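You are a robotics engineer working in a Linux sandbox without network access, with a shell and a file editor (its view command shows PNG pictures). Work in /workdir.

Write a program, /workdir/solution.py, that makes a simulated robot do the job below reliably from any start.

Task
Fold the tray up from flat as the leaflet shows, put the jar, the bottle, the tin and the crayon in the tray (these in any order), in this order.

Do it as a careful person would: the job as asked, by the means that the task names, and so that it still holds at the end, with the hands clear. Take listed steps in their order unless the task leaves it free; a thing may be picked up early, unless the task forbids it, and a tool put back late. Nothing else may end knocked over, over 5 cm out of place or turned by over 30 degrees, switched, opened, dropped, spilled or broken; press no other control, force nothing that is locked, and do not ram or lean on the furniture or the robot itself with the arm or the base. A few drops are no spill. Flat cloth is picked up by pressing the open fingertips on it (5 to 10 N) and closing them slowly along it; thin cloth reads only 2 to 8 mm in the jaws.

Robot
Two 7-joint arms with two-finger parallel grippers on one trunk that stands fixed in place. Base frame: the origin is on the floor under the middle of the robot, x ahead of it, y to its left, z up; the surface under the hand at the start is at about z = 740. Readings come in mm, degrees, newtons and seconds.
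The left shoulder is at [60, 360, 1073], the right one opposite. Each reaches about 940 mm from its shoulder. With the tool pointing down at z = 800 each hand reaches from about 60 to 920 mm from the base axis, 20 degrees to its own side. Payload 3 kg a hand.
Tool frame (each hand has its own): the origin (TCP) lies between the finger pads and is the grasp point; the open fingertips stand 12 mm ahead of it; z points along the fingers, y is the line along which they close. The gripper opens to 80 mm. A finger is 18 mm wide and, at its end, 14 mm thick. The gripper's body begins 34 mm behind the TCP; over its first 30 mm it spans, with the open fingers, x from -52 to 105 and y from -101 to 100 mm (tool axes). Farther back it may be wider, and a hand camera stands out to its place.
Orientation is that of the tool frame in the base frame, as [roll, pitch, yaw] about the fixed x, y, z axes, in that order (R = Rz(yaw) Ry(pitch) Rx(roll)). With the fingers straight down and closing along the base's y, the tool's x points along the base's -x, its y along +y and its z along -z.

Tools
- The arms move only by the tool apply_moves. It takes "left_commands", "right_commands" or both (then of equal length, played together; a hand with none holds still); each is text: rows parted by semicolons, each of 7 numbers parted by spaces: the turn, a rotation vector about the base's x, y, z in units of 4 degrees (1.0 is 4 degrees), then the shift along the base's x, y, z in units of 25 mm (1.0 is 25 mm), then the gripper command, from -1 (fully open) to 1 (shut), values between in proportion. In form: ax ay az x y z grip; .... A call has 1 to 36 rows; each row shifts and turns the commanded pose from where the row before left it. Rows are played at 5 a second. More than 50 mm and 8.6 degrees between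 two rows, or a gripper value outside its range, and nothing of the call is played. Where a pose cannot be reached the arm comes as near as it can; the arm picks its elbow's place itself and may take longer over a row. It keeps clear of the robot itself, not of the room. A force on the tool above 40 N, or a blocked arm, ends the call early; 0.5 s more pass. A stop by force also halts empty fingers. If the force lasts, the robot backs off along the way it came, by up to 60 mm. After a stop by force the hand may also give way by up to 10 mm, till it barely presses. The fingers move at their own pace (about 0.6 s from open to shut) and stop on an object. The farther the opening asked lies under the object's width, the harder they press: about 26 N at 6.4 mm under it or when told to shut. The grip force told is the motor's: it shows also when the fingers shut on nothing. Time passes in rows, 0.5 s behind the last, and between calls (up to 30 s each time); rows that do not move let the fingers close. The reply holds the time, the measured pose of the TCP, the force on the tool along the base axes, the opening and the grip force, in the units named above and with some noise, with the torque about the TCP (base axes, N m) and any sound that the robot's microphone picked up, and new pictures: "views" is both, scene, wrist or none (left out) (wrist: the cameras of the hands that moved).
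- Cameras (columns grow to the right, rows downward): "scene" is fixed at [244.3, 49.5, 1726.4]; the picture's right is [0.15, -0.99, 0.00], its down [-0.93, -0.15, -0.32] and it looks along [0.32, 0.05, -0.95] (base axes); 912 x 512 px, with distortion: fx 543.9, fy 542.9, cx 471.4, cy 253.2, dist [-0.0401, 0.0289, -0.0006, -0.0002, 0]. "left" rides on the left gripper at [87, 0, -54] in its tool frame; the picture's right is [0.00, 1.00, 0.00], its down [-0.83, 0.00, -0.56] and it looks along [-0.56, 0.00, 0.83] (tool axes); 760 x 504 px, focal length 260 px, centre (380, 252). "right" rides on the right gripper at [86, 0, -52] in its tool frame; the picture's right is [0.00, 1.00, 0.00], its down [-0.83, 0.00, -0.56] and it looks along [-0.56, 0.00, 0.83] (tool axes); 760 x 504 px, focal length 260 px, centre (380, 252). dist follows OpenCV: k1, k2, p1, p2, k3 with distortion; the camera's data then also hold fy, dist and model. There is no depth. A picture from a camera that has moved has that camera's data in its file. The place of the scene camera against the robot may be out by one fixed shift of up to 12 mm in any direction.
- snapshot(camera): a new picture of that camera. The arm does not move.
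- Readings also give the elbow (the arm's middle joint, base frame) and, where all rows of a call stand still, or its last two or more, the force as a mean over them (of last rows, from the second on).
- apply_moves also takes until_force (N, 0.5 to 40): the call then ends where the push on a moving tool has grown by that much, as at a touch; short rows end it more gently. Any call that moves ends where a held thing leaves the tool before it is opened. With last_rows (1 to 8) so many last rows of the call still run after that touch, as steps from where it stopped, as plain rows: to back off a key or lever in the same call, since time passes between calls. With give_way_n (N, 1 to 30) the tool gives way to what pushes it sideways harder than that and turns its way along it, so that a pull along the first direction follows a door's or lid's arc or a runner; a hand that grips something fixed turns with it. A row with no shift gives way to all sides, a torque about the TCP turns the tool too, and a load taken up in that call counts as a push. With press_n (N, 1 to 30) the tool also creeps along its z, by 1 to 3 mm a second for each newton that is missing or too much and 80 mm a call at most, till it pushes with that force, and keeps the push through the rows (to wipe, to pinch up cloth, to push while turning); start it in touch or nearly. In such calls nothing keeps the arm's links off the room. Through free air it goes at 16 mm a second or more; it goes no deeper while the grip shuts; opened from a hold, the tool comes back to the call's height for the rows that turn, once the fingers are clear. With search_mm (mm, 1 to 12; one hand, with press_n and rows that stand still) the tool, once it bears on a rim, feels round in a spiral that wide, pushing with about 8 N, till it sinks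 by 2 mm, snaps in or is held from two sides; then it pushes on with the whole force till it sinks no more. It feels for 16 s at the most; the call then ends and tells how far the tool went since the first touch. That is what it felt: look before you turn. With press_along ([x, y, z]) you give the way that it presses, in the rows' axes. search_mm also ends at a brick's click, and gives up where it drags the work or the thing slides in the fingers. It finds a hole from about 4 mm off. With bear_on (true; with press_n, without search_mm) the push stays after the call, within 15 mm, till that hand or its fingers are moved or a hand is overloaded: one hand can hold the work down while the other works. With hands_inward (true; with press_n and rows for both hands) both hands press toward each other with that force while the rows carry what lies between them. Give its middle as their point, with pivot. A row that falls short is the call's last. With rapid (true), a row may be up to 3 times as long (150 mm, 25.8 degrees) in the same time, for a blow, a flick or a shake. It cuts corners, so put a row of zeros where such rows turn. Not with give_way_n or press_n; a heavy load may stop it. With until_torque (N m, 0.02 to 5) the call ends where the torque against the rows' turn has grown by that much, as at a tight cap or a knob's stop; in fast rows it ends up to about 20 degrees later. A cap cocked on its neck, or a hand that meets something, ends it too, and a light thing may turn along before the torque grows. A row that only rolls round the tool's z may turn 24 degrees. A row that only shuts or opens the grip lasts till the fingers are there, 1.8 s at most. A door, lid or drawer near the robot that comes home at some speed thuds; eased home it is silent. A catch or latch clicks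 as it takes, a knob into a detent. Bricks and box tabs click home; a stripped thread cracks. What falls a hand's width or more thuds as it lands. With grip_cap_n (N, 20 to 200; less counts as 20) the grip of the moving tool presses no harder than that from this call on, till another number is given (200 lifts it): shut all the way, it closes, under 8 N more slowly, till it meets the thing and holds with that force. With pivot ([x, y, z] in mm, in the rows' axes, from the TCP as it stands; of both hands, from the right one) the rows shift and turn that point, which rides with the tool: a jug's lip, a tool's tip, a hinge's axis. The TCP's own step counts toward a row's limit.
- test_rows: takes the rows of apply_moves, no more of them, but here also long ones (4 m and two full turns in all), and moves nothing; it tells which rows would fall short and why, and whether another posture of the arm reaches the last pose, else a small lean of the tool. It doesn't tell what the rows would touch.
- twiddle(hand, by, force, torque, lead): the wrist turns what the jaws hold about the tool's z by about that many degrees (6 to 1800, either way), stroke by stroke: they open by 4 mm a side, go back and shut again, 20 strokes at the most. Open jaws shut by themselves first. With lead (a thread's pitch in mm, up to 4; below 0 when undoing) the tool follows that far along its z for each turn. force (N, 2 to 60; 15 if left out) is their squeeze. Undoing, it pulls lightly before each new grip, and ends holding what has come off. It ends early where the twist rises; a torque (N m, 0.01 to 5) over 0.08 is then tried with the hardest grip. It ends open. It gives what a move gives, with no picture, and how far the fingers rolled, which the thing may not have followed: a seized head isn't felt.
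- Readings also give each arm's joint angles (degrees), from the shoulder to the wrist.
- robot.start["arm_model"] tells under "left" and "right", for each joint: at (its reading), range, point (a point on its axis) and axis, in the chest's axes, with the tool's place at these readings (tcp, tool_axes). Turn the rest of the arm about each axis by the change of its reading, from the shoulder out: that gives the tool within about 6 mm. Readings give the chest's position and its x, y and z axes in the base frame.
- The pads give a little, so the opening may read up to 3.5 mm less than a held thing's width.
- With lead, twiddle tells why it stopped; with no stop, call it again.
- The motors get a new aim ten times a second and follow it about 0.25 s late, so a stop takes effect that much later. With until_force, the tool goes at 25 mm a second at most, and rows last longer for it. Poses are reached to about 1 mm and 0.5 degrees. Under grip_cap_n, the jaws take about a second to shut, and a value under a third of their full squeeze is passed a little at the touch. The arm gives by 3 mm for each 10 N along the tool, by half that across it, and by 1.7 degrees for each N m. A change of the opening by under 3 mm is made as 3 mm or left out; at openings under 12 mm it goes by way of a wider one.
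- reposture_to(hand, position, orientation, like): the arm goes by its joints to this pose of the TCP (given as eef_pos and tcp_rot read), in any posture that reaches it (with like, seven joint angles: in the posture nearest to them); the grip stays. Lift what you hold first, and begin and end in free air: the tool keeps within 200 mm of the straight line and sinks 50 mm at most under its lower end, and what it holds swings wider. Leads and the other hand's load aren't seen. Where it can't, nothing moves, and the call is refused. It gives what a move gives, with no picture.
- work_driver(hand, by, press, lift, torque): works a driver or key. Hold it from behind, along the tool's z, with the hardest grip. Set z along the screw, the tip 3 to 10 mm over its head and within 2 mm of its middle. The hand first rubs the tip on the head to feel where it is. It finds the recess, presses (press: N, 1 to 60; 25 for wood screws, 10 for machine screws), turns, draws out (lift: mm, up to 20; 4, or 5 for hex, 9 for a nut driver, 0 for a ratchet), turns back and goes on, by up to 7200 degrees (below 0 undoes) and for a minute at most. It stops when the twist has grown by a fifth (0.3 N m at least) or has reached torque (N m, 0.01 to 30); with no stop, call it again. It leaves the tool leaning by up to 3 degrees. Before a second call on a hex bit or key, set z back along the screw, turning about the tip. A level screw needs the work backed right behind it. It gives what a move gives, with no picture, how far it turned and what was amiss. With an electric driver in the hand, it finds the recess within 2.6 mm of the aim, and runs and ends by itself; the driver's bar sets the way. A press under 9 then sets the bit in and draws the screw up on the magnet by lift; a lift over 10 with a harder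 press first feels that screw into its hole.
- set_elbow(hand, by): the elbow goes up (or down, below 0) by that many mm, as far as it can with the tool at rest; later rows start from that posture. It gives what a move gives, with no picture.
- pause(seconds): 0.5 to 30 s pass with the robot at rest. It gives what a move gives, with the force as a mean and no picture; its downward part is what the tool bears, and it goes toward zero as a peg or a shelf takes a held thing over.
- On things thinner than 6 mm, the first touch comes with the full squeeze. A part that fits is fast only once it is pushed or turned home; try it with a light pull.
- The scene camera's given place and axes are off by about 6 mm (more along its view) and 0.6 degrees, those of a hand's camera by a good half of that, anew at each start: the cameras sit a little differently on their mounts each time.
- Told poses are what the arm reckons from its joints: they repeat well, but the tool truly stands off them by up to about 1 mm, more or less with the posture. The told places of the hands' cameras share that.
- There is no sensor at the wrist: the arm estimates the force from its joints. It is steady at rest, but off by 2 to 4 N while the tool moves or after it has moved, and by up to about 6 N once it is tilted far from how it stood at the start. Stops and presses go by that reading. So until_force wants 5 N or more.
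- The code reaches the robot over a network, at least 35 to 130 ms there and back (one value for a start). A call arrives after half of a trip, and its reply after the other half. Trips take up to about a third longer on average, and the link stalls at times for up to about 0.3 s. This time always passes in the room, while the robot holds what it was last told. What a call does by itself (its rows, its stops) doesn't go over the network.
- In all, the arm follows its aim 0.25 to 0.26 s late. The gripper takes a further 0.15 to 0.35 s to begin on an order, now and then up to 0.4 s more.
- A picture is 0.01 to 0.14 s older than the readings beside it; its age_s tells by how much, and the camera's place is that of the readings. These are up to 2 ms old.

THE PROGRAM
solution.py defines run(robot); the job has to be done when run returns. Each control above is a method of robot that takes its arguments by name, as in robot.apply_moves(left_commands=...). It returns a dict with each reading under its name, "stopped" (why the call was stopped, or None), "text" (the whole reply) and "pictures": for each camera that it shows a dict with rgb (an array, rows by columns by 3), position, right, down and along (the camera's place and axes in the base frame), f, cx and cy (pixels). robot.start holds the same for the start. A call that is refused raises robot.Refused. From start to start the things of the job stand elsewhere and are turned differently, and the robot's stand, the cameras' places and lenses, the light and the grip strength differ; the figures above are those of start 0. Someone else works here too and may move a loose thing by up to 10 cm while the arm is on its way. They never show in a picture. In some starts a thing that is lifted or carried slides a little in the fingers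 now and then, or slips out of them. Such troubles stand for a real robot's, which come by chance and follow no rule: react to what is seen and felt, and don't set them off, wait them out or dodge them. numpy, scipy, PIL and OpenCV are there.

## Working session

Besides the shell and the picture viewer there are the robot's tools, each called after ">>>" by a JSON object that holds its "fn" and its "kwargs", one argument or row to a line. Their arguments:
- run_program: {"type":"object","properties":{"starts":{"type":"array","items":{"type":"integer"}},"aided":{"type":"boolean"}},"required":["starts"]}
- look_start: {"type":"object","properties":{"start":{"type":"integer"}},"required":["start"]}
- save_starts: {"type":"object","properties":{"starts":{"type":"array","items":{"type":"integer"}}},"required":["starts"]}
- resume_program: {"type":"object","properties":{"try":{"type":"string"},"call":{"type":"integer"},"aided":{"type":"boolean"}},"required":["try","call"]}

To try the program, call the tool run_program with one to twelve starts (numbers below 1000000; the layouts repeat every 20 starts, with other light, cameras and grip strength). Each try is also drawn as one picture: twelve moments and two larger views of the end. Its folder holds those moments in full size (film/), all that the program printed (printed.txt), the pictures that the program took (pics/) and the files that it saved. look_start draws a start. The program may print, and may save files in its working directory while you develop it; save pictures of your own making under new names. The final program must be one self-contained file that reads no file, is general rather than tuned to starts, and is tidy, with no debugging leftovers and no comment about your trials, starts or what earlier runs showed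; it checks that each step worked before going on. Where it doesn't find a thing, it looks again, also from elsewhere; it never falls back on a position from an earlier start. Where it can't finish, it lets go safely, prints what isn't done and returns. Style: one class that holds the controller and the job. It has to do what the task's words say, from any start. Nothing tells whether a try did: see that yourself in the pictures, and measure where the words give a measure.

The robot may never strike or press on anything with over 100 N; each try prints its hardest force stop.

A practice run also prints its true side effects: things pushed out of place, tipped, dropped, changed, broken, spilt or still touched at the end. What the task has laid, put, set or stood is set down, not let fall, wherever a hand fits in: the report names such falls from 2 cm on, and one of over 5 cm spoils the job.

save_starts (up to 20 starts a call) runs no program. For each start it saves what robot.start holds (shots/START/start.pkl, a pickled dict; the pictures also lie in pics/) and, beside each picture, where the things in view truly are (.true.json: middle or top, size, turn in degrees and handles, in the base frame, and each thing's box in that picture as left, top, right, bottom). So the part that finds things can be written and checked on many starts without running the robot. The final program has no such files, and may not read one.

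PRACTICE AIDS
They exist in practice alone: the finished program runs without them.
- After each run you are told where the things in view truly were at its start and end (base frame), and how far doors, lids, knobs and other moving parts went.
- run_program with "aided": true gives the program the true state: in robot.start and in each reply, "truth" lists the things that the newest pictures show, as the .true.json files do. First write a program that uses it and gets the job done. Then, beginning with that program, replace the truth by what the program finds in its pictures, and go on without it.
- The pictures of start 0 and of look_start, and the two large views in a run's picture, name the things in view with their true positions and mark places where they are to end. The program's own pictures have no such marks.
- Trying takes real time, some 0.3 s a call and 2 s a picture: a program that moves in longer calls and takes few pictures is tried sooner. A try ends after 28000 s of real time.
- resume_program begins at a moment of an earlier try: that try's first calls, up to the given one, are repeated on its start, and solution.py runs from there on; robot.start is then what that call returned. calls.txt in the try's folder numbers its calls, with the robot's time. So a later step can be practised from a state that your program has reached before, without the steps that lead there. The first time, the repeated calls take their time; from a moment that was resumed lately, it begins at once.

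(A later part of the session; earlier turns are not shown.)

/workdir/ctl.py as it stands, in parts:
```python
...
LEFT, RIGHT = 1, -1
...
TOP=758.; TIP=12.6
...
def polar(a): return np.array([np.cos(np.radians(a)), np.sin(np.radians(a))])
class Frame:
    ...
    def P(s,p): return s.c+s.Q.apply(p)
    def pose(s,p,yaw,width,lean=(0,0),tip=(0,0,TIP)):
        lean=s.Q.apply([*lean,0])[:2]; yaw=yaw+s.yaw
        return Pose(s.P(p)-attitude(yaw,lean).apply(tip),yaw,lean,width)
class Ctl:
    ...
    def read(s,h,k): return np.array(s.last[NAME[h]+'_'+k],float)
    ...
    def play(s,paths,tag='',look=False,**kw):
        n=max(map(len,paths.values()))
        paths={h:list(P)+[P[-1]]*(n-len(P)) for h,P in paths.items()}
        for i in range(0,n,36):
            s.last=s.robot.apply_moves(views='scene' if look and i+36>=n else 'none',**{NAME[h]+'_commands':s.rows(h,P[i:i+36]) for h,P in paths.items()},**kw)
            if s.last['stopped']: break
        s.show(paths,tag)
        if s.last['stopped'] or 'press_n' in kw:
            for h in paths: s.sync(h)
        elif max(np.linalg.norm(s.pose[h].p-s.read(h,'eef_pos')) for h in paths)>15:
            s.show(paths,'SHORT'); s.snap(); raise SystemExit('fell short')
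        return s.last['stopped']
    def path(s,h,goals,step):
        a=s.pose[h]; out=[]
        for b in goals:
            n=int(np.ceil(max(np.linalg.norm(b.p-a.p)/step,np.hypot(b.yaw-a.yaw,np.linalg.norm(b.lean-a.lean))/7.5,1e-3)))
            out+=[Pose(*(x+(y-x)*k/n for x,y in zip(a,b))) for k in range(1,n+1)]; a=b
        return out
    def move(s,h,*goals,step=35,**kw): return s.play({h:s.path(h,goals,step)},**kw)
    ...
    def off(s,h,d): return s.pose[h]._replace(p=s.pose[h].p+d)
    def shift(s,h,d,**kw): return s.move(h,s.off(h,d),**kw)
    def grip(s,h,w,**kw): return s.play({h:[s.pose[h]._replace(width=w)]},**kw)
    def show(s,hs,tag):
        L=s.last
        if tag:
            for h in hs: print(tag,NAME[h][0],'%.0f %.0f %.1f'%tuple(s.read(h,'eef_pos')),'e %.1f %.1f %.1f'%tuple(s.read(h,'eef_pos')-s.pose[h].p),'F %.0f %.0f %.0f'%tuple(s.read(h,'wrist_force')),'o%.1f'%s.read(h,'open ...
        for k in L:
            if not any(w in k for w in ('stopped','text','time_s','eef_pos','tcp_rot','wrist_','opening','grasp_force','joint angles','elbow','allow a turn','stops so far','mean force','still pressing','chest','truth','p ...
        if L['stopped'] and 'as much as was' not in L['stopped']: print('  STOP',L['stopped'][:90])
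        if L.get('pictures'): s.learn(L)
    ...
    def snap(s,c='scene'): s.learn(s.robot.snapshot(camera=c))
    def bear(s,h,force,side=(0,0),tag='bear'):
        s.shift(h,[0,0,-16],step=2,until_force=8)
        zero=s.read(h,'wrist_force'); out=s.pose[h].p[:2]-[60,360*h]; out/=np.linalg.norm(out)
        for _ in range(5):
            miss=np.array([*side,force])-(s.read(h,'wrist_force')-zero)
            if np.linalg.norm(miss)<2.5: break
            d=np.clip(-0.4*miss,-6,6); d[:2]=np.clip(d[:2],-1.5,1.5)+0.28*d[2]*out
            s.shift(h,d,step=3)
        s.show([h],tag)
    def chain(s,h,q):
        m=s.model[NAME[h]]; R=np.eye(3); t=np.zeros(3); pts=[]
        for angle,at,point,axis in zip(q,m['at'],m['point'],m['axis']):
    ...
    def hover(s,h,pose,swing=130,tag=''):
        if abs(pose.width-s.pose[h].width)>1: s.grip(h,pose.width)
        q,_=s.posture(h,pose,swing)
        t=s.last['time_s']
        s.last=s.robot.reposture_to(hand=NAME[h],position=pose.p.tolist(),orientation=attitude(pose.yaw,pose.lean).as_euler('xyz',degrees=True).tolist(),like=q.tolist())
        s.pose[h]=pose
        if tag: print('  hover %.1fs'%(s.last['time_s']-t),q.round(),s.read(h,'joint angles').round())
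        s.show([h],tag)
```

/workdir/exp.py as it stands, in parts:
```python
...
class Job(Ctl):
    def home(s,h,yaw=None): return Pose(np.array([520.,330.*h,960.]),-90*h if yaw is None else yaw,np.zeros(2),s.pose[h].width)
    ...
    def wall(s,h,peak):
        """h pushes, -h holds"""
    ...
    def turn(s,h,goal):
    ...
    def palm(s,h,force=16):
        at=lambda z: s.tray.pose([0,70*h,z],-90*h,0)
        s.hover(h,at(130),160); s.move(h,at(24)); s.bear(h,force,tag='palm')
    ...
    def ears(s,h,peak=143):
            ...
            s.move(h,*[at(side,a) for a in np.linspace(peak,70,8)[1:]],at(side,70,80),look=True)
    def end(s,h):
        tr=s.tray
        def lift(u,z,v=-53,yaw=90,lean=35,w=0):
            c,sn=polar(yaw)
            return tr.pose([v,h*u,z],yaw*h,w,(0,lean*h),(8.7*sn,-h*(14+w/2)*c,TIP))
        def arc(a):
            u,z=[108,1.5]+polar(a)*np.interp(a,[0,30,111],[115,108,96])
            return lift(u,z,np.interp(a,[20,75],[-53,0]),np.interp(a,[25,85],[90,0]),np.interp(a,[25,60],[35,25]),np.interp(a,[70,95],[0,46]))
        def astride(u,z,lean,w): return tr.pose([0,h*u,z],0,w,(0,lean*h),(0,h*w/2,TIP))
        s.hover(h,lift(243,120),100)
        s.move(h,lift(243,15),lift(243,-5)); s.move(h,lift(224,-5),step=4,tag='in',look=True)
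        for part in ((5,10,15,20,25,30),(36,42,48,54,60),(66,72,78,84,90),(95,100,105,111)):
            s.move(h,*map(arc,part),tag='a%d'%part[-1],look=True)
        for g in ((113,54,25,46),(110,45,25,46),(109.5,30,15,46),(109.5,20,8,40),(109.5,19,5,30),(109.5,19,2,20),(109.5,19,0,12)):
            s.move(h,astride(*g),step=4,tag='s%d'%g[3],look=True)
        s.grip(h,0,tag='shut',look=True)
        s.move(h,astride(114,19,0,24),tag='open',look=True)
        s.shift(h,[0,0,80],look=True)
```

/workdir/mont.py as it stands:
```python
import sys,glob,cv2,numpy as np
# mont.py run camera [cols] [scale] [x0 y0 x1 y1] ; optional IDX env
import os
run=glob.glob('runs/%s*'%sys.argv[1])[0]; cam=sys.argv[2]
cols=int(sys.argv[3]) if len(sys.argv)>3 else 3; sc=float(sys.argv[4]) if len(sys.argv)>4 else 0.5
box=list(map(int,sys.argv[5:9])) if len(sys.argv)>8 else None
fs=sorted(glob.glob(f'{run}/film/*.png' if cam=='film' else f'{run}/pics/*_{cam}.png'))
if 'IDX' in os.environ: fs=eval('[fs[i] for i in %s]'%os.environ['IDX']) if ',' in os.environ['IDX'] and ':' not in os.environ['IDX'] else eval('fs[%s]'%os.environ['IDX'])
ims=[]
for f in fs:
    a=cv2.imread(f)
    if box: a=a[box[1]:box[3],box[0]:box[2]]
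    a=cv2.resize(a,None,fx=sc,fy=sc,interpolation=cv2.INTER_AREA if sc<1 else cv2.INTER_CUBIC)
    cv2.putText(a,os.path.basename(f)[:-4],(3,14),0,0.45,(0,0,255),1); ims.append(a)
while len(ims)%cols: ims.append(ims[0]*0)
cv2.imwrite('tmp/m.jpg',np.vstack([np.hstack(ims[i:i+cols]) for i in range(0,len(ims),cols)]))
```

>>> {"fn": "resume_program", "kwargs": {
  "try": "020_start0",
  "call": 15,
  "aided": true
}}

```text
start 0: the program crashed; ended at 55 s after 12 calls; force stops 2, the hardest at 42 N; side effects: touch up is still touched; touch up front is still touched; picture: runs/026_start0/film.png
truly, at the start (base frame, mm): tray middle [610.0, 150.0, 759.0], turned -90.0 degrees; jar middle [660.0, 481.0, 784.0], turned -46.0 degrees; tray inside top [614.0, 150.0, 761.0], turned -90.0 degrees; bottle middle [771.0, -107.0, 784.0], turned 103.0 degrees; tin middle [570.0, 428.0, 770.0], turned -179.0 degrees; crayon middle [523.0, -148.0, 767.0], turned 35.0 degrees; tray left inner wall middle [610.0, 352.0, 759.0], turned to 0.0 degrees (shut 90.0, open 0.0); tray left wall top middle [610.0, 320.0, 759.0], turned to 0.0 degrees (shut 90.0, open 0.0); tray left front ear middle [516.0, 285.0, 759.0], turned to 0.0 degrees (shut 90.0, open 0.0); tray left outer wall middle [610.0, 287.0, 759.0], turned to 0.0 degrees (shut 90.0, open 0.0); tray right inner wall middle [610.0, -52.0, 759.0], turned to 0.0 degrees (shut 90.0, open 0.0); tray left back ear middle [704.0, 285.0, 759.0], turned to 0.0 degrees (shut 90.0, open 0.0); tray right wall top middle [610.0, -20.0, 759.0], turned to 0.0 degrees (shut 90.0, open 0.0); tray right outer wall middle [610.0, 12.0, 759.0], turned to 0.0 degrees (shut 90.0, open 0.0); tray right front ear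 middle [516.0, 15.0, 759.0], turned to 0.0 degrees (shut 90.0, open 0.0); tray front wall middle [514.0, 150.0, 759.0], turned to 0.0 degrees (shut 90.0, open 0.0)
truly, at the end (base frame, mm): tray middle [580.0, 150.0, 759.0], turned -89.0 degrees; jar middle [660.0, 481.0, 784.0], turned -46.0 degrees; tray inside top [584.0, 150.0, 761.0], turned -89.0 degrees; bottle middle [771.0, -107.0, 784.0], turned 103.0 degrees; tin middle [360.0, 450.0, 752.0], turned -179.0 degrees; crayon middle [360.0, -150.0, 749.0], turned 35.0 degrees; touch-up tray board middle [635.0, 150.0, 749.0], turned -90.0 degrees; tray right front ear middle [511.0, 15.0, 787.0], turned to 0.0 degrees (shut 90.0, open 0.0); tray back wall middle [676.0, 152.0, 759.0], turned to 0.1 degrees (shut 90.0, open 0.0); tray front wall middle [509.0, 149.0, 788.0], turned to 80.1 degrees (shut 90.0, open 0.0); tray right outer wall middle [582.0, 13.0, 760.0], turned to 0.1 degrees (shut 90.0, open 0.0); tray right wall top middle [582.0, -19.0, 760.0], turned to 0.0 degrees (shut 90.0, open 0.0); tray left outer wall middle [578.0, 288.0, 760.0], turned to 0.1 degrees (shut 90.0, open 0.0); tray right back ear middle [676.0, 17.0, 760.0], turned to 0.0 degrees (shut 90.0, open 0.0); tray left back ear middle [672.0, 286.0, 760.0], turned to 0.0 degrees (shut 90.0, open 0.0); tray right inner wall middle [583.0, -51.0, 760.0], turned to -0.0 degrees (shut 90.0, open 0.0)
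truly, parts that move: tray left inner wall turns from 90 (shut) to 0 (open) degrees: 0 at the start, 0 to 0 on the way, 0 at the end; tray left wall top turns from 90 (shut) to 0 (open) degrees: 0 at the start, 0 to 0 on the way, 0 at the end; tray left front ear turns from 90 (shut) to 0 (open) degrees: 0 at the start, 0 to 0 on the way, 0 at the end; tray left outer wall turns from 90 (shut) to 0 (open) degrees: 0 at the start, 0 to 0.2 on the way, 0.1 at the end; tray right inner wall turns from 90 (shut) to 0 (open) degrees: 0 at the start, 0 to 0 on the way, -0 at the end; tray left back ear turns from 90 (shut) to 0 (open) degrees: 0 at the start, 0 to 0 on the way, 0 at the end; tray right wall top turns from 90 (shut) to 0 (open) degrees: 0 at the start, 0 to 0 on the way, 0 at the end; tray right outer wall turns from 90 (shut) to 0 (open) degrees: 0 at the start, 0 to 0.1 on the way, 0.1 at the end
  T F=0 B=0 | 579 152 759 y-89 t0
  STOP stopped (left hand): the force on the tool passed its limit at 40 N (the readings are from
    KEY left hand out of reach, approached as far as the arm can row 2 (row 2: the arm would meet the other arm; short by 30.0 mm and 0.0 degrees)
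  STOP stopped in row 2 (left hand): the force on the tool passed its limit at 42 N (the readings
bear l 605 150 775.7 e 1.9 -1.4 12.6 F 2 1 32 o79.7 j3=-48
arc r 490 59 813.4 e -41.4 -0.6 14.1 F -3 0 -2 o0.0 j3=43
    KEY right hand out of reach, approached as far as the arm can row 16 (row 16: the arm would meet the other arm; short by 5.0 mm and 0.0 degrees)
  T F=80 B=0 | 580 150 759 y-89 t0
SHORT r 490 59 813.4 e -41.4 -0.6 14.1 F -3 0 -2 o0.0 j3=43
    KEY right hand out of reach, approached as far as the arm can row 16 (row 16: the arm would meet the other arm; short by 5.0 mm and 0.0 degrees)
  T F=80 B=0 | 580 150 759 y-89 t0
  T F=80 B=0 | 580 150 759 y-89 t0
fell short
```

```bash
cd /workdir; python3 - <<'EOF'
s=open('ctl.py').read()
s=s.replace("        if abs(pose.width-s.pose[h].width)>1: s.grip(h,pose.width)\n","""        rise=TOP+135-s.pose[h].p[2]
        if rise>5: s.shift(h,[0,0,rise])
        if abs(pose.width-s.pose[h].width)>1: s.grip(h,pose.width)
        goal=pose; pose=pose._replace(p=np.r_[pose.p[:2],max(pose.p[2],TOP+135)])
""")
s=s.replace("        s.show([h],tag)\n","        s.show([h],tag)\n        if s.last['stopped']: raise SystemExit('hover stopped')\n") if False else s
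s=s.replace("        if tag: print('  hover","        if s.last['stopped']: raise SystemExit('hover stopped '+s.last['stopped'])\n        if tag: print('  hover")
open('ctl.py','w').write(s)
EOF
```

```text
(no output)
```

>>> {"fn": "resume_program", "kwargs": {
  "try": "020_start0",
  "call": 15,
  "aided": true
}}

```text
start 0: the program ran to its end; ended at 192 s after 62 calls; force stops 0; side effects: touch up front is still touched; touch up back is still touched; picture: runs/027_start0/film.png
truly, at the start (base frame, mm): tray middle [610.0, 150.0, 759.0], turned -90.0 degrees; jar middle [660.0, 481.0, 784.0], turned -46.0 degrees; tray inside top [614.0, 150.0, 761.0], turned -90.0 degrees; bottle middle [771.0, -107.0, 784.0], turned 103.0 degrees; tin middle [570.0, 428.0, 770.0], turned -179.0 degrees; crayon middle [523.0, -148.0, 767.0], turned 35.0 degrees; tray left inner wall middle [610.0, 352.0, 759.0], turned to 0.0 degrees (shut 90.0, open 0.0); tray left wall top middle [610.0, 320.0, 759.0], turned to 0.0 degrees (shut 90.0, open 0.0); tray left front ear middle [516.0, 285.0, 759.0], turned to 0.0 degrees (shut 90.0, open 0.0); tray left outer wall middle [610.0, 287.0, 759.0], turned to 0.0 degrees (shut 90.0, open 0.0); tray right inner wall middle [610.0, -52.0, 759.0], turned to 0.0 degrees (shut 90.0, open 0.0); tray left back ear middle [704.0, 285.0, 759.0], turned to 0.0 degrees (shut 90.0, open 0.0); tray right wall top middle [610.0, -20.0, 759.0], turned to 0.0 degrees (shut 90.0, open 0.0); tray right outer wall middle [610.0, 12.0, 759.0], turned to 0.0 degrees (shut 90.0, open 0.0); tray right front ear middle [516.0, 15.0, 759.0], turned to 0.0 degrees (shut 90.0, open 0.0); tray front wall middle [514.0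, 150.0, 759.0], turned to 0.0 degrees (shut 90.0, open 0.0)
truly, at the end (base frame, mm): tray middle [501.0, 152.0, 759.0], turned 91.0 degrees; jar middle [660.0, 481.0, 784.0], turned -46.0 degrees; tray inside top [497.0, 152.0, 761.0], turned 91.0 degrees; bottle middle [771.0, -107.0, 784.0], turned 103.0 degrees; tin middle [360.0, 450.0, 752.0], turned -179.0 degrees; crayon middle [360.0, -150.0, 749.0], turned 35.0 degrees; tray right front ear middle [542.0, 263.0, 793.0], turned to 80.0 degrees (shut 90.0, open 0.0); tray left outer wall middle [504.0, 14.0, 760.0], turned to 0.1 degrees (shut 90.0, open 0.0); tray left back ear middle [431.0, 16.0, 787.0], turned to 0.0 degrees (shut 90.0, open 0.0); tray left front ear middle [576.0, 19.0, 787.0], turned to 0.0 degrees (shut 90.0, open 0.0); tray back wall middle [428.0, 150.0, 788.0], turned to 77.5 degrees (shut 90.0, open 0.0); tray front wall middle [573.0, 153.0, 788.0], turned to 77.6 degrees (shut 90.0, open 0.0); tray right outer wall middle [498.0, 289.0, 759.0], turned to 0.0 degrees (shut 90.0, open 0.0); tray left wall top middle [504.0, -18.0, 760.0], turned to -0.0 degrees (shut 90.0, open 0.0); tray right wall top middle [497.0, 322.0, 760.0], turned to -0.0 degrees (shut 90.0, open 0.0); tray right back ear middle [455.0, 260.0, 793.0], turned to 81.6 degrees (shut 90.0, open 0.0)
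truly, parts that move: tray left inner wall turns from 90 (shut) to 0 (open) degrees: 0 at the start, 0 to 0 on the way, -0 at the end; tray left wall top turns from 90 (shut) to 0 (open) degrees: 0 at the start, 0 to 0 on the way, -0 at the end; tray left front ear turns from 90 (shut) to 0 (open) degrees: 0 at the start, 0 to 0 on the way, 0 at the end; tray left outer wall turns from 90 (shut) to 0 (open) degrees: 0 at the start, 0 to 0.1 on the way, 0.1 at the end; tray right inner wall turns from 90 (shut) to 0 (open) degrees: 0 at the start, 0 to 0 on the way, -0 at the end; tray left back ear turns from 90 (shut) to 0 (open) degrees: 0 at the start, 0 to 0 on the way, 0 at the end; tray right wall top turns from 90 (shut) to 0 (open) degrees: 0 at the start, 0 to 0 on the way, -0 at the end; tray right outer wall turns from 90 (shut) to 0 (open) degrees: 0 at the start, 0 to 0.8 on the way, 0 at the end
  T F=0 B=0 | 579 152 759 y-89 t0
bear l 598 204 773.2 e 3.7 -1.2 12.7 F 2 -2 28 o79.4 j3=47
arc r 531 60 802.1 e -0.9 0.1 2.8 F -1 3 5 o0.0 j3=44
  T F=130 B=0 | 580 151 759 y-89 t0
  T F=78 B=0 | 579 152 759 y-89 t0
away r 520 -331 960.7 e 0.4 -0.7 0.7 F 1 0 2 o0.0 j3=103
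pinch l 512 152 805.0 e 0.4 0.5 0.0 F 0 -2 0 o2.6 j3=41
down l 567 151 805.3 e 0.0 0.5 2.3 F -1 -2 6 o2.6 j3=-2
home l 519 331 961.2 e -0.8 1.2 1.2 F -0 -3 -3 o49.9 j3=-6
  T F=78 B=1 RB=1 | 500 152 759 y91 t0
bear l 519 204 773.2 e 2.2 -1.2 11.8 F -0 -0 29 o79.7 j3=51
arc r 453 60 801.8 e -0.4 0.8 2.5 F -0 2 7 o0.0 j3=48
  T F=78 B=132 | 501 152 759 y91 t0
  T F=78 B=78 | 500 152 759 y91 t0
  T B=78 | 500 152 759 y91 t0
palm r 501 83 781.9 e 0.8 3.0 10.9 F 0 0 26 o0.0 j3=48
  T F=78 B=78 | 500 152 759 y91 t0
ear l 470 236 798.9 e 0.1 0.6 0.3 F 1 -1 -0 o0.0 j3=46
  T F=78 B=78 RB=139 | 501 152 759 y91 t0
  T F=78 B=78 RB=82 | 501 152 759 y91 t0
ear l 526 237 799.1 e -0.9 0.6 0.5 F -1 -2 -0 o0.0 j3=43
  T F=78 B=78 RF=137 RB=82 | 501 152 759 y91 t0
  T F=78 B=78 RF=80 RB=82 | 501 152 759 y91 t0
```

```bash
cd /workdir
tail -1 runs/027_start0/calls.txt; cat > solution.py <<'EOF'
import sys; sys.path.insert(0,'/workdir')
from exp import *
def run(robot):
    j=Job(robot); j.snap()
    j.end(LEFT)
EOF
```

```text
77 191.7 s apply_moves
```

>>> {"fn": "resume_program", "kwargs": {
  "try": "027_start0",
  "call": 77,
  "aided": true
}}

```text
start 0: the program ran to its end; ended at 224 s after 19 calls; force stops 1, the hardest at 44 N; side effects: none; picture: runs/028_start0/film.png
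truly, at the start (base frame, mm): tray middle [610.0, 150.0, 759.0], turned -90.0 degrees; jar middle [660.0, 481.0, 784.0], turned -46.0 degrees; tray inside top [614.0, 150.0, 761.0], turned -90.0 degrees; bottle middle [771.0, -107.0, 784.0], turned 103.0 degrees; tin middle [570.0, 428.0, 770.0], turned -179.0 degrees; crayon middle [523.0, -148.0, 767.0], turned 35.0 degrees; tray left inner wall middle [610.0, 352.0, 759.0], turned to 0.0 degrees (shut 90.0, open 0.0); tray left wall top middle [610.0, 320.0, 759.0], turned to 0.0 degrees (shut 90.0, open 0.0); tray left front ear middle [516.0, 285.0, 759.0], turned to 0.0 degrees (shut 90.0, open 0.0); tray left outer wall middle [610.0, 287.0, 759.0], turned to 0.0 degrees (shut 90.0, open 0.0); tray right inner wall middle [610.0, -52.0, 759.0], turned to 0.0 degrees (shut 90.0, open 0.0); tray left back ear middle [704.0, 285.0, 759.0], turned to 0.0 degrees (shut 90.0, open 0.0); tray right wall top middle [610.0, -20.0, 759.0], turned to 0.0 degrees (shut 90.0, open 0.0); tray right outer wall middle [610.0, 12.0, 759.0], turned to 0.0 degrees (shut 90.0, open 0.0); tray right front ear middle [516.0, 15.0, 759.0], turned to 0.0 degrees (shut 90.0, open 0.0); tray front wall middle [514.0, 150.0, 759.0], turned to 0.0 degrees (shut 90.0, open 0.0)
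truly, at the end (base frame, mm): tray middle [503.0, 157.0, 760.0], turned 91.0 degrees; jar middle [660.0, 481.0, 784.0], turned -46.0 degrees; tray inside top [499.0, 157.0, 761.0], turned 91.0 degrees; bottle middle [771.0, -107.0, 784.0], turned 103.0 degrees; crayon middle [360.0, -150.0, 749.0], turned 35.0 degrees; tray left outer wall middle [506.0, 19.0, 760.0], turned to 0.8 degrees (shut 90.0, open 0.0); tray right back ear middle [457.0, 265.0, 793.0], turned to 82.0 degrees (shut 90.0, open 0.0); tray right outer wall middle [500.0, 283.0, 782.0], turned to 51.9 degrees (shut 90.0, open 0.0); tray left back ear middle [434.0, 21.0, 787.0], turned to 0.1 degrees (shut 90.0, open 0.0); tray left front ear middle [577.0, 24.0, 787.0], turned to 0.1 degrees (shut 90.0, open 0.0); tray left wall top middle [506.0, -13.0, 760.0], turned to 1.3 degrees (shut 90.0, open 0.0); tray back wall middle [430.0, 155.0, 788.0], turned to 78.4 degrees (shut 90.0, open 0.0); tray front wall middle [575.0, 158.0, 788.0], turned to 78.9 degrees (shut 90.0, open 0.0); tray left inner wall middle [507.0, -45.0, 762.0], turned to -0.0 degrees (shut 90.0, open 0.0); touch-up tray board middle [635.0, 150.0, 749.0], turned -90.0 degrees; leaflet middle [927.0, 143.0, 873.0], turned -92.0 degrees
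truly, parts that move: tray left inner wall turns from 90 (shut) to 0 (open) degrees: 0 at the start, 0 to 0 on the way, -0 at the end; tray left wall top turns from 90 (shut) to 0 (open) degrees: 0 at the start, 0 to 1.3 on the way, 1.3 at the end; tray left front ear turns from 90 (shut) to 0 (open) degrees: 0 at the start, 0 to 0.1 on the way, 0.1 at the end; tray left outer wall turns from 90 (shut) to 0 (open) degrees: 0 at the start, 0 to 0.8 on the way, 0.8 at the end; tray right inner wall turns from 90 (shut) to 0 (open) degrees: 0 at the start, 0 to 114.5 on the way, 65.6 at the end; tray left back ear turns from 90 (shut) to 0 (open) degrees: 0 at the start, 0 to 0.1 on the way, 0.1 at the end; tray right wall top turns from 90 (shut) to 0 (open) degrees: 0 at the start, 0 to 53.8 on the way, 26.3 at the end; tray right outer wall turns from 90 (shut) to 0 (open) degrees: 0 at the start, 0 to 94.5 on the way, 51.9 at the end
  T F=78 B=76 RF=80 RB=82 | 501 153 759 y91 t0
  T F=78 B=76 RF=80 RB=82 | 501 153 759 y91 t0
in l 442 394 759.0 e -0.3 3.5 0.7 F -1 8 -3 o0.0 j3=49
  T F=78 B=76 RB=82 | 501 152 759 y91 t0
a30 l 452 368 819.4 e -0.2 0.2 0.3 F 0 2 0 o0.0 j3=65
  T F=78 B=76 RB=82 Ro=22 Rt=12 Ri=11 | 502 151 759 y91 t0
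a60 l 480 329 855.2 e -0.0 0.2 -0.3 F -1 2 -1 o0.0 j3=74
  T F=78 B=76 RF=80 RB=82 Ro=57 Rt=7 Ri=6 | 502 151 759 y91 t0
a90 l 498 296 855.8 e 0.4 0.3 -0.5 F -1 1 1 o36.2 j3=72
  T F=78 B=76 RF=89 RB=88 Ro=86 Rt=5 Ri=4 | 502 151 759 y91 t0
a111 l 498 267 844.3 e 0.1 1.2 -0.6 F -1 4 -2 o45.4 j3=67
  T F=78 B=76 RF=112 RB=109 Ro=94 Rt=27 Ri=13 | 502 151 759 y91 t0
s46 l 499 251 833.0 e 0.0 0.8 -0.1 F 0 4 1 o45.8 j3=63
  T F=78 B=76 RF=112 RB=108 Ro=94 Rt=54 Ri=11 | 502 151 759 y91 t0
s46 l 500 249 826.1 e 1.0 1.2 2.0 F -3 4 5 o46.1 j3=61
  T F=78 B=76 RF=113 RB=108 Ro=94 Rt=53 Ri=27 | 502 151 759 y91 t0
s46 l 502 247 818.6 e 3.2 3.2 12.5 F 1 2 2 o46.3 j3=53
  STOP stopped in row 5 (left hand): the force on the tool passed its limit at 44 N (the readings
  T F=77 B=76 RF=92 RB=92 Ro=89 Rt=39 Ri=68 | 503 151 759 y91 t0
s40 l 503 243 804.7 e 3.7 -1.4 11.4 F -2 -4 31 o41.3 j3=38
  T F=77 B=77 RF=93 RB=92 Ro=91 Rt=28 Ri=101 | 503 151 759 y91 t0
s30 l 502 245 802.3 e 3.5 -3.2 11.4 F -0 -6 28 o35.5 j3=33
  T F=78 B=78 RF=89 RB=89 Ro=89 Rt=30 Ri=107 | 502 152 759 y91 t0
s20 l 502 249 799.8 e 3.2 -3.8 9.9 F 1 -8 22 o32.4 j3=29
  T F=79 B=79 RF=89 RB=89 Ro=89 Rt=34 Ri=110 | 502 155 759 y91 t0
s12 l 502 254 797.0 e 3.2 -3.0 7.4 F 3 -6 16 o28.8 j3=26
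  T F=80 B=80 RF=89 RB=89 Ro=89 Rt=38 Ri=112 | 502 158 759 y91 t0
shut l 501 256 794.5 e 2.7 -0.7 4.9 F 2 -1 9 o24.2 j3=26
  T F=81 B=81 RF=90 RB=90 Ro=89 Rt=44 Ri=114 | 502 158 759 y91 t0
open l 499 255 789.5 e -0.1 -0.1 -0.1 F -3 0 -1 o25.9 j3=25
  T F=81 B=81 RF=90 RB=90 Ro=90 Rt=44 Ri=114 | 502 158 759 y91 t0
  STOP stopped in row 3 (left hand): the held thing left the tool; the commanded pose is now the 
  T F=80 B=78 RF=80 RB=82 Ro=52 Rt=26 Ri=66 | 503 157 759 y91 t0
```

```bash
cd /workdir; python3 - <<'EOF'
s=open('ctl.py').read()
s=s.replace("""        s.shift(h,[0,0,-16],step=2,until_force=8)
        zero=s.read(h,'wrist_force');""","""        zero=s.read(h,'wrist_force'); s.shift(h,[0,0,-16],step=2,until_force=8)
       """)
s=s.replace("views='scene' if look and i+36>=n else 'none'","views=('scene' if look is True else look) if look and i+36>=n else 'none'")
open('ctl.py','w').write(s)
EOF
cat > solution.py <<'EOF'
import sys; sys.path.insert(0,'/workdir')
from exp import *
def run(robot):
    j=Job(robot); tr0=Frame(610,150,0)
    j.wall(RIGHT,151)
    j.turn(LEFT,tr0.P([-110,0,0]))
    j.wall(RIGHT,151)
    j.move(RIGHT,j.off(RIGHT,[0,-100,60])); j.move(LEFT,j.home(LEFT,-180)); j.snap()
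    j.palm(RIGHT,14); j.snap()
    j.ears(LEFT,145)
EOF
```

```text
(no output)
```

>>> {"fn": "resume_program", "kwargs": {
  "try": "020_start0",
  "call": 15,
  "aided": true
}}

```text
start 0: the program ran to its end; ended at 192 s after 61 calls; force stops 0; side effects: touch up front is still touched; touch up back is still touched; picture: runs/029_start0/film.png
truly, at the start (base frame, mm): tray middle [610.0, 150.0, 759.0], turned -90.0 degrees; jar middle [660.0, 481.0, 784.0], turned -46.0 degrees; tray inside top [614.0, 150.0, 761.0], turned -90.0 degrees; bottle middle [771.0, -107.0, 784.0], turned 103.0 degrees; tin middle [570.0, 428.0, 770.0], turned -179.0 degrees; crayon middle [523.0, -148.0, 767.0], turned 35.0 degrees; tray left inner wall middle [610.0, 352.0, 759.0], turned to 0.0 degrees (shut 90.0, open 0.0); tray left wall top middle [610.0, 320.0, 759.0], turned to 0.0 degrees (shut 90.0, open 0.0); tray left front ear middle [516.0, 285.0, 759.0], turned to 0.0 degrees (shut 90.0, open 0.0); tray left outer wall middle [610.0, 287.0, 759.0], turned to 0.0 degrees (shut 90.0, open 0.0); tray right inner wall middle [610.0, -52.0, 759.0], turned to 0.0 degrees (shut 90.0, open 0.0); tray left back ear middle [704.0, 285.0, 759.0], turned to 0.0 degrees (shut 90.0, open 0.0); tray right wall top middle [610.0, -20.0, 759.0], turned to 0.0 degrees (shut 90.0, open 0.0); tray right outer wall middle [610.0, 12.0, 759.0], turned to 0.0 degrees (shut 90.0, open 0.0); tray right front ear middle [516.0, 15.0, 759.0], turned to 0.0 degrees (shut 90.0, open 0.0); tray front wall middle [514.0, 150.0, 759.0], turned to 0.0 degrees (shut 90.0, open 0.0)
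truly, at the end (base frame, mm): tray middle [501.0, 150.0, 759.0], turned 92.0 degrees; jar middle [660.0, 481.0, 784.0], turned -46.0 degrees; tray inside top [497.0, 150.0, 761.0], turned 92.0 degrees; bottle middle [771.0, -107.0, 784.0], turned 103.0 degrees; tin middle [360.0, 450.0, 752.0], turned -179.0 degrees; crayon middle [360.0, -150.0, 749.0], turned 35.0 degrees; tray right front ear middle [537.0, 258.0, 790.0], turned to 86.9 degrees (shut 90.0, open 0.0); tray left outer wall middle [504.0, 13.0, 760.0], turned to 0.1 degrees (shut 90.0, open 0.0); tray front wall middle [569.0, 152.0, 789.0], turned to 85.5 degrees (shut 90.0, open 0.0); tray back wall middle [432.0, 148.0, 789.0], turned to 85.1 degrees (shut 90.0, open 0.0); tray left front ear middle [578.0, 18.0, 787.0], turned to -9.6 degrees (shut 90.0, open 0.0); tray left back ear middle [431.0, 14.0, 787.0], turned to -8.8 degrees (shut 90.0, open 0.0); tray right outer wall middle [497.0, 288.0, 760.0], turned to 0.0 degrees (shut 90.0, open 0.0); tray left wall top middle [505.0, -20.0, 760.0], turned to -0.0 degrees (shut 90.0, open 0.0); tray right wall top middle [496.0, 320.0, 760.0], turned to -0.0 degrees (shut 90.0, open 0.0); tray right back ear middle [459.0, 255.0, 790.0], turned to 87.8 degrees (shut 90.0, open 0.0)
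truly, parts that move: tray left inner wall turns from 90 (shut) to 0 (open) degrees: 0 at the start, 0 to 0 on the way, -0 at the end; tray left wall top turns from 90 (shut) to 0 (open) degrees: 0 at the start, 0 to 0 on the way, -0 at the end; tray left front ear turns from 90 (shut) to 0 (open) degrees: 0 at the start, -22.9 to 0 on the way, -9.6 at the end; tray left outer wall turns from 90 (shut) to 0 (open) degrees: 0 at the start, 0 to 0.1 on the way, 0.1 at the end; tray right inner wall turns from 90 (shut) to 0 (open) degrees: 0 at the start, 0 to 0 on the way, -0 at the end; tray left back ear turns from 90 (shut) to 0 (open) degrees: 0 at the start, -21.7 to 0 on the way, -8.8 at the end; tray right wall top turns from 90 (shut) to 0 (open) degrees: 0 at the start, 0 to 0 on the way, -0 at the end; tray right outer wall turns from 90 (shut) to 0 (open) degrees: 0 at the start, 0 to 0.6 on the way, 0 at the end
  T F=0 B=0 | 579 152 759 y-89 t0
bear l 598 204 773.0 e 3.9 -2.5 12.6 F 2 -4 27 o79.4 j3=47
arc r 537 60 794.0 e -2.5 -0.1 5.1 F -4 -2 14 o0.0 j3=42
  T F=142 B=0 LF=-14 RF=-14 | 580 152 759 y-89 t0
  T F=86 B=0 LF=-10 RF=-10 | 579 152 759 y-89 t0
away r 520 -330 960.1 e 0.2 -0.2 0.1 F 2 0 2 o0.0 j3=103
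pinch l 511 151 804.9 e -0.7 0.4 -0.1 F -2 -2 -0 o2.6 j3=41
down l 568 151 805.1 e 0.5 -0.2 2.1 F -2 -2 4 o2.6 j3=-2
home l 519 329 961.2 e -0.9 -1.2 1.2 F -2 -2 -0 o49.9 j3=-6
  T F=86 B=0 LF=-10 RF=-10 RB=1 | 500 150 759 y91 t0
bear l 519 202 772.9 e 3.5 -1.8 11.0 F 1 -3 25 o79.9 j3=50
arc r 460 58 795.1 e -1.4 0.8 6.2 F -2 -0 14 o0.0 j3=47
  T F=86 B=142 LB=-13 RF=-10 RB=-13 | 501 150 759 y92 t0
  T F=86 B=86 LB=-9 RF=-10 RB=-9 | 501 150 759 y92 t0
  T F=86 B=86 LB=-9 RF=-10 RB=-9 | 501 150 759 y92 t0
palm r 503 81 783.0 e 1.2 0.9 5.5 F 0 -0 16 o0.0 j3=48
  T F=85 B=85 LF=-10 LB=-9 RF=-10 RB=-9 | 501 150 759 y92 t0
ear l 468 232 798.5 e -0.2 0.4 -0.1 F 1 0 -2 o0.0 j3=45
  T F=85 B=85 LF=-10 LB=-9 RF=-10 RB=149 | 501 150 759 y92 t0
  T F=85 B=85 LF=-10 LB=-9 RF=-10 RB=88 | 501 150 759 y92 t0
ear l 527 233 799.0 e -0.4 -0.4 0.4 F -1 -2 1 o0.0 j3=43
  T F=85 B=85 LF=-10 LB=-9 RF=147 RB=88 | 501 150 759 y92 t0
  T F=86 B=85 LF=-10 LB=-9 RF=87 RB=88 | 501 150 759 y92 t0
```

```bash
cd /workdir; python3 - <<'EOF'
s=open('exp.py').read()
a=s.index("    def end(s,h):")
s=s[:a]+'''    def end(s,h):
        tr=s.tray
        def lift(u,z,v=-53,yaw=90,lean=35,w=0):
            c,sn=polar(yaw)
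            return tr.pose([v,h*u,z],yaw*h,w,(0,lean*h),(8.7*sn,-h*(14+w/2)*c,TIP))
        def arc(a):
            u,z=[108,1.5]+polar(a)*np.interp(a,[0,30],[115,112])
            return lift(u,z,np.interp(a,[20,75],[-53,0]),np.interp(a,[25,85],[90,0]),np.interp(a,[25,60],[35,25]),np.interp(a,[70,92],[0,41]))
        def panel(phi,r): return np.array([109,59.5])+7*polar(90+phi/2)+r*polar(90+phi)+1.5*polar(phi)
        def over(phi): return lift(*panel(phi,np.interp(phi,[10,65],[48,42])),0,0,25,41)
        def astride(phi,out=110.5):
            lean=np.interp(phi,[100,150,180],[25,6,0]); u,z=panel(phi,np.interp(phi,[65,105,140],[28,29,41]))
            w=(out-u)/polar(lean)[0]
            return tr.pose([0,h*u,z],0,w,(0,lean*h),(0,-h*w/2,TIP))
        s.hover(h,lift(243,120),100)
        s.move(h,lift(243,15),lift(243,-5)); s.move(h,lift(224,-5),step=4)
        s.move(h,*map(arc,np.linspace(0,92,19)[1:]),tag='up',look=True)
        s.move(h,*map(over,(15,25,35,45,55,65)),tag='p65',look='both')
        for part in ((72,80,88),(96,104,112),(120,128,136),(142,148,154),(160,165,170)):
            if part[0]==142: s.shift(-h,[0,0,12],step=4)
            s.move(h,*map(astride,part),tag='p%d'%part[-1],look='both')
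        s.grip(h,0,tag='shut',look='both')
'''
open('exp.py','w').write(s)
EOF
cat > solution.py <<'EOF'
import sys; sys.path.insert(0,'/workdir')
from exp import *
def run(robot):
    j=Job(robot); j.snap()
    j.end(LEFT)
EOF
tail -1 runs/029_start0/calls.txt
```

```text
76 192.3 s apply_moves
```

>>> {"fn": "resume_program", "kwargs": {
  "try": "029_start0",
  "call": 76,
  "aided": true
}}

```text
start 0: the program ran to its end; ended at 218 s after 14 calls; force stops 0; side effects: touch up right side is still touched; touch up right inner is still touched; picture: runs/030_start0/film.png
truly, at the start (base frame, mm): tray middle [610.0, 150.0, 759.0], turned -90.0 degrees; jar middle [660.0, 481.0, 784.0], turned -46.0 degrees; tray inside top [614.0, 150.0, 761.0], turned -90.0 degrees; bottle middle [771.0, -107.0, 784.0], turned 103.0 degrees; tin middle [570.0, 428.0, 770.0], turned -179.0 degrees; crayon middle [523.0, -148.0, 767.0], turned 35.0 degrees; tray left inner wall middle [610.0, 352.0, 759.0], turned to 0.0 degrees (shut 90.0, open 0.0); tray left wall top middle [610.0, 320.0, 759.0], turned to 0.0 degrees (shut 90.0, open 0.0); tray left front ear middle [516.0, 285.0, 759.0], turned to 0.0 degrees (shut 90.0, open 0.0); tray left outer wall middle [610.0, 287.0, 759.0], turned to 0.0 degrees (shut 90.0, open 0.0); tray right inner wall middle [610.0, -52.0, 759.0], turned to 0.0 degrees (shut 90.0, open 0.0); tray left back ear middle [704.0, 285.0, 759.0], turned to 0.0 degrees (shut 90.0, open 0.0); tray right wall top middle [610.0, -20.0, 759.0], turned to 0.0 degrees (shut 90.0, open 0.0); tray right outer wall middle [610.0, 12.0, 759.0], turned to 0.0 degrees (shut 90.0, open 0.0); tray right front ear middle [516.0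, 15.0, 759.0], turned to 0.0 degrees (shut 90.0, open 0.0); tray front wall middle [514.0, 150.0, 759.0], turned to 0.0 degrees (shut 90.0, open 0.0)
truly, at the end (base frame, mm): tray middle [503.0, 152.0, 759.0], turned 92.0 degrees; jar middle [660.0, 481.0, 784.0], turned -46.0 degrees; tray inside top [499.0, 152.0, 761.0], turned 92.0 degrees; bottle middle [771.0, -107.0, 784.0], turned 103.0 degrees; tin middle [360.0, 450.0, 752.0], turned -179.0 degrees; crayon middle [360.0, -150.0, 749.0], turned 35.0 degrees; tray right inner wall middle [500.0, 244.0, 790.0], turned to 63.6 degrees (shut 90.0, open 0.0); tray right outer wall middle [500.0, 261.0, 789.0], turned to 89.0 degrees (shut 90.0, open 0.0); tray right wall top middle [500.0, 257.0, 817.0], turned to 97.2 degrees (shut 90.0, open 0.0); tray right back ear middle [461.0, 256.0, 789.0], turned to 89.5 degrees (shut 90.0, open 0.0); tray left outer wall middle [506.0, 14.0, 759.0], turned to 0.0 degrees (shut 90.0, open 0.0); tray left back ear middle [433.0, 15.0, 787.0], turned to -8.4 degrees (shut 90.0, open 0.0); tray back wall middle [434.0, 150.0, 789.0], turned to 86.0 degrees (shut 90.0, open 0.0); tray left front ear middle [579.0, 20.0, 787.0], turned to -9.6 degrees (shut 90.0, open 0.0); tray front wall middle [571.0, 154.0, 789.0], turned to 86.2 degrees (shut 90.0, open 0.0); tray left wall top middle [507.0, -18.0, 760.0], turned to -0.0 degrees (shut 90.0, open 0.0)
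truly, parts that move: tray left inner wall turns from 90 (shut) to 0 (open) degrees: 0 at the start, 0 to 0 on the way, -0 at the end; tray left wall top turns from 90 (shut) to 0 (open) degrees: 0 at the start, 0 to 0 on the way, -0 at the end; tray left front ear turns from 90 (shut) to 0 (open) degrees: 0 at the start, -22.9 to 0 on the way, -9.6 at the end; tray left outer wall turns from 90 (shut) to 0 (open) degrees: 0 at the start, 0 to 0.1 on the way, 0 at the end; tray right inner wall turns from 90 (shut) to 0 (open) degrees: 0 at the start, 0 to 63.6 on the way, 63.6 at the end; tray left back ear turns from 90 (shut) to 0 (open) degrees: 0 at the start, -21.2 to 0 on the way, -8.4 at the end; tray right wall top turns from 90 (shut) to 0 (open) degrees: 0 at the start, 0 to 98 on the way, 97.2 at the end; tray right outer wall turns from 90 (shut) to 0 (open) degrees: 0 at the start, 0 to 90.4 on the way, 89 at the end
  T F=86 B=84 LF=-10 LB=-8 RF=87 RB=87 | 501 150 759 y92 t0
  T F=86 B=84 LF=-10 LB=-8 RF=87 RB=87 | 501 150 759 y92 t0
up l 496 291 868.8 e -0.6 0.3 0.5 F -0 1 1 o41.3 j3=76
  T F=86 B=84 LF=-10 LB=-8 RF=89 RB=89 Ro=87 Rt=6 Ri=5 | 502 148 759 y91 t0
p65 l 498 255 840.0 e -0.0 0.2 0.6 F -2 0 2 o41.8 j3=65
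  T F=86 B=84 LF=-10 LB=-8 RF=90 RB=90 Ro=90 Rt=47 Ri=12 | 502 148 759 y91 t0
p88 l 498 249 829.0 e -0.1 0.4 0.7 F 1 -2 5 o37.2 j3=62
  T F=86 B=84 LF=-10 LB=-8 RF=89 RB=89 Ro=88 Rt=70 Ri=12 | 502 149 759 y91 t0
p112 l 498 247 817.2 e 0.2 0.2 1.2 F -2 2 4 o40.3 j3=55
  T F=85 B=85 LF=-10 LB=-8 RF=90 RB=91 Ro=90 Rt=89 Ri=14 | 502 149 759 y91 t0
p136 l 498 245 802.4 e -0.4 -0.0 1.1 F -3 -3 4 o37.4 j3=41
  T F=85 B=85 LF=-10 LB=-8 RF=90 RB=90 Ro=90 Rt=92 Ri=42 | 502 149 759 y91 t0
p154 l 498 248 795.0 e -0.3 0.1 0.8 F -2 -1 2 o28.3 j3=31
  T F=86 B=86 LF=-10 LB=-8 RF=90 RB=90 Ro=90 Rt=98 Ri=52 | 502 151 759 y92 t0
p170 l 499 251 793.2 e 0.5 -1.6 2.9 F -2 -4 9 o21.6 j3=28
  T F=86 B=86 LF=-10 LB=-8 RF=90 RB=90 Ro=89 Rt=98 Ri=62 | 503 152 759 y92 t0
shut l 499 251 793.0 e 0.5 -1.0 2.7 F -2 -4 7 o21.1 j3=28
  T F=86 B=86 LF=-10 LB=-8 RF=90 RB=90 Ro=89 Rt=97 Ri=64 | 503 152 759 y92 t0
```

```bash
cd /workdir; python3 mont.py 030 left 3 1.0 180 150 600 504
```

```text
(no output)
```

View /workdir/tmp/m.jpg

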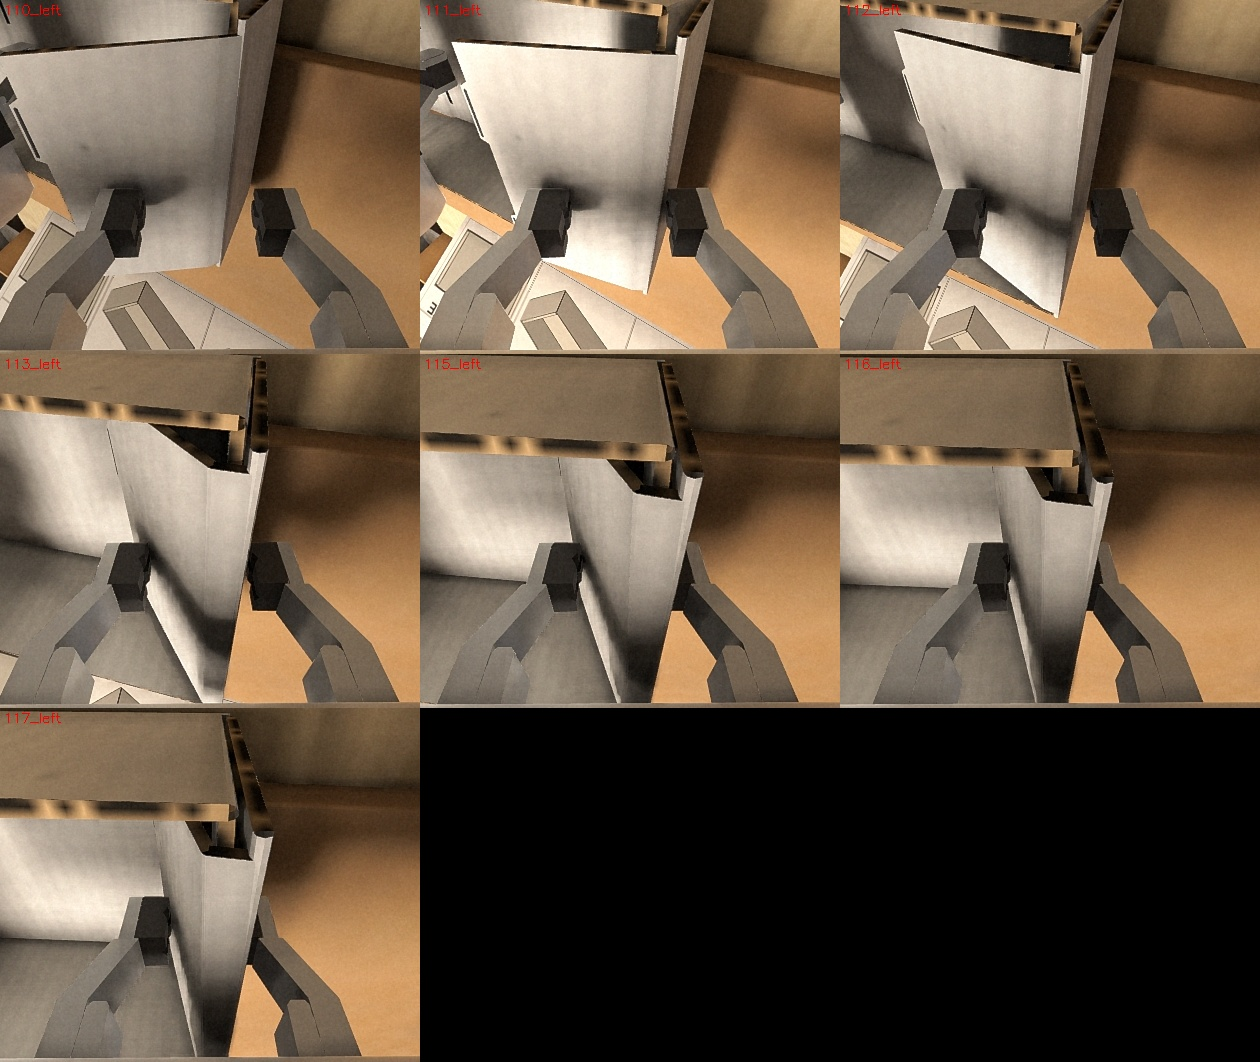

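```bash
cd /workdir
cat runs/030_start0/calls.txt | tail -14 | tr '\n' ';'
cat > solution.py <<'EOF'
import sys; sys.path.insert(0,'/workdir')
from exp import *
def run(robot):
    j=Job(robot); j.tray=tr=Frame(502,149,1.3); h=LEFT
    at=lambda u,z,w: tr.pose([0,h*(110.5+u)/2,z],0,w)
    j.move(h,at(72,22,38.5),at(77,16,33.5),step=4,look=True,tag='deep')
    j.shift(-h,[0,0,12],step=4)
    j.move(h,at(84,16,26.5),look=True,tag='w26')
    j.move(h,at(91,16,19.5),look=True,tag='w19')
    j.move(h,at(98,16,0),look='both',tag='w0')
    j.grip(h,0,look='both',tag='shut')
    j.grip(h,26,look='both',tag='open')
EOF
```

```text
77 192.3 s snapshot;78 193.3 s apply_moves;79 196.8 s reposture_to;80 198.5 s apply_moves;81 200.1 s apply_moves;82 206.5 s apply_moves;83 208.3 s apply_moves;84 209.6 s apply_moves;85 210.8 s apply_moves;86 212.6 s apply_moves;87 213.8 s apply_moves;88 215.6 s apply_moves;89 216.8 s apply_moves;90 218.2 s apply_moves;
```

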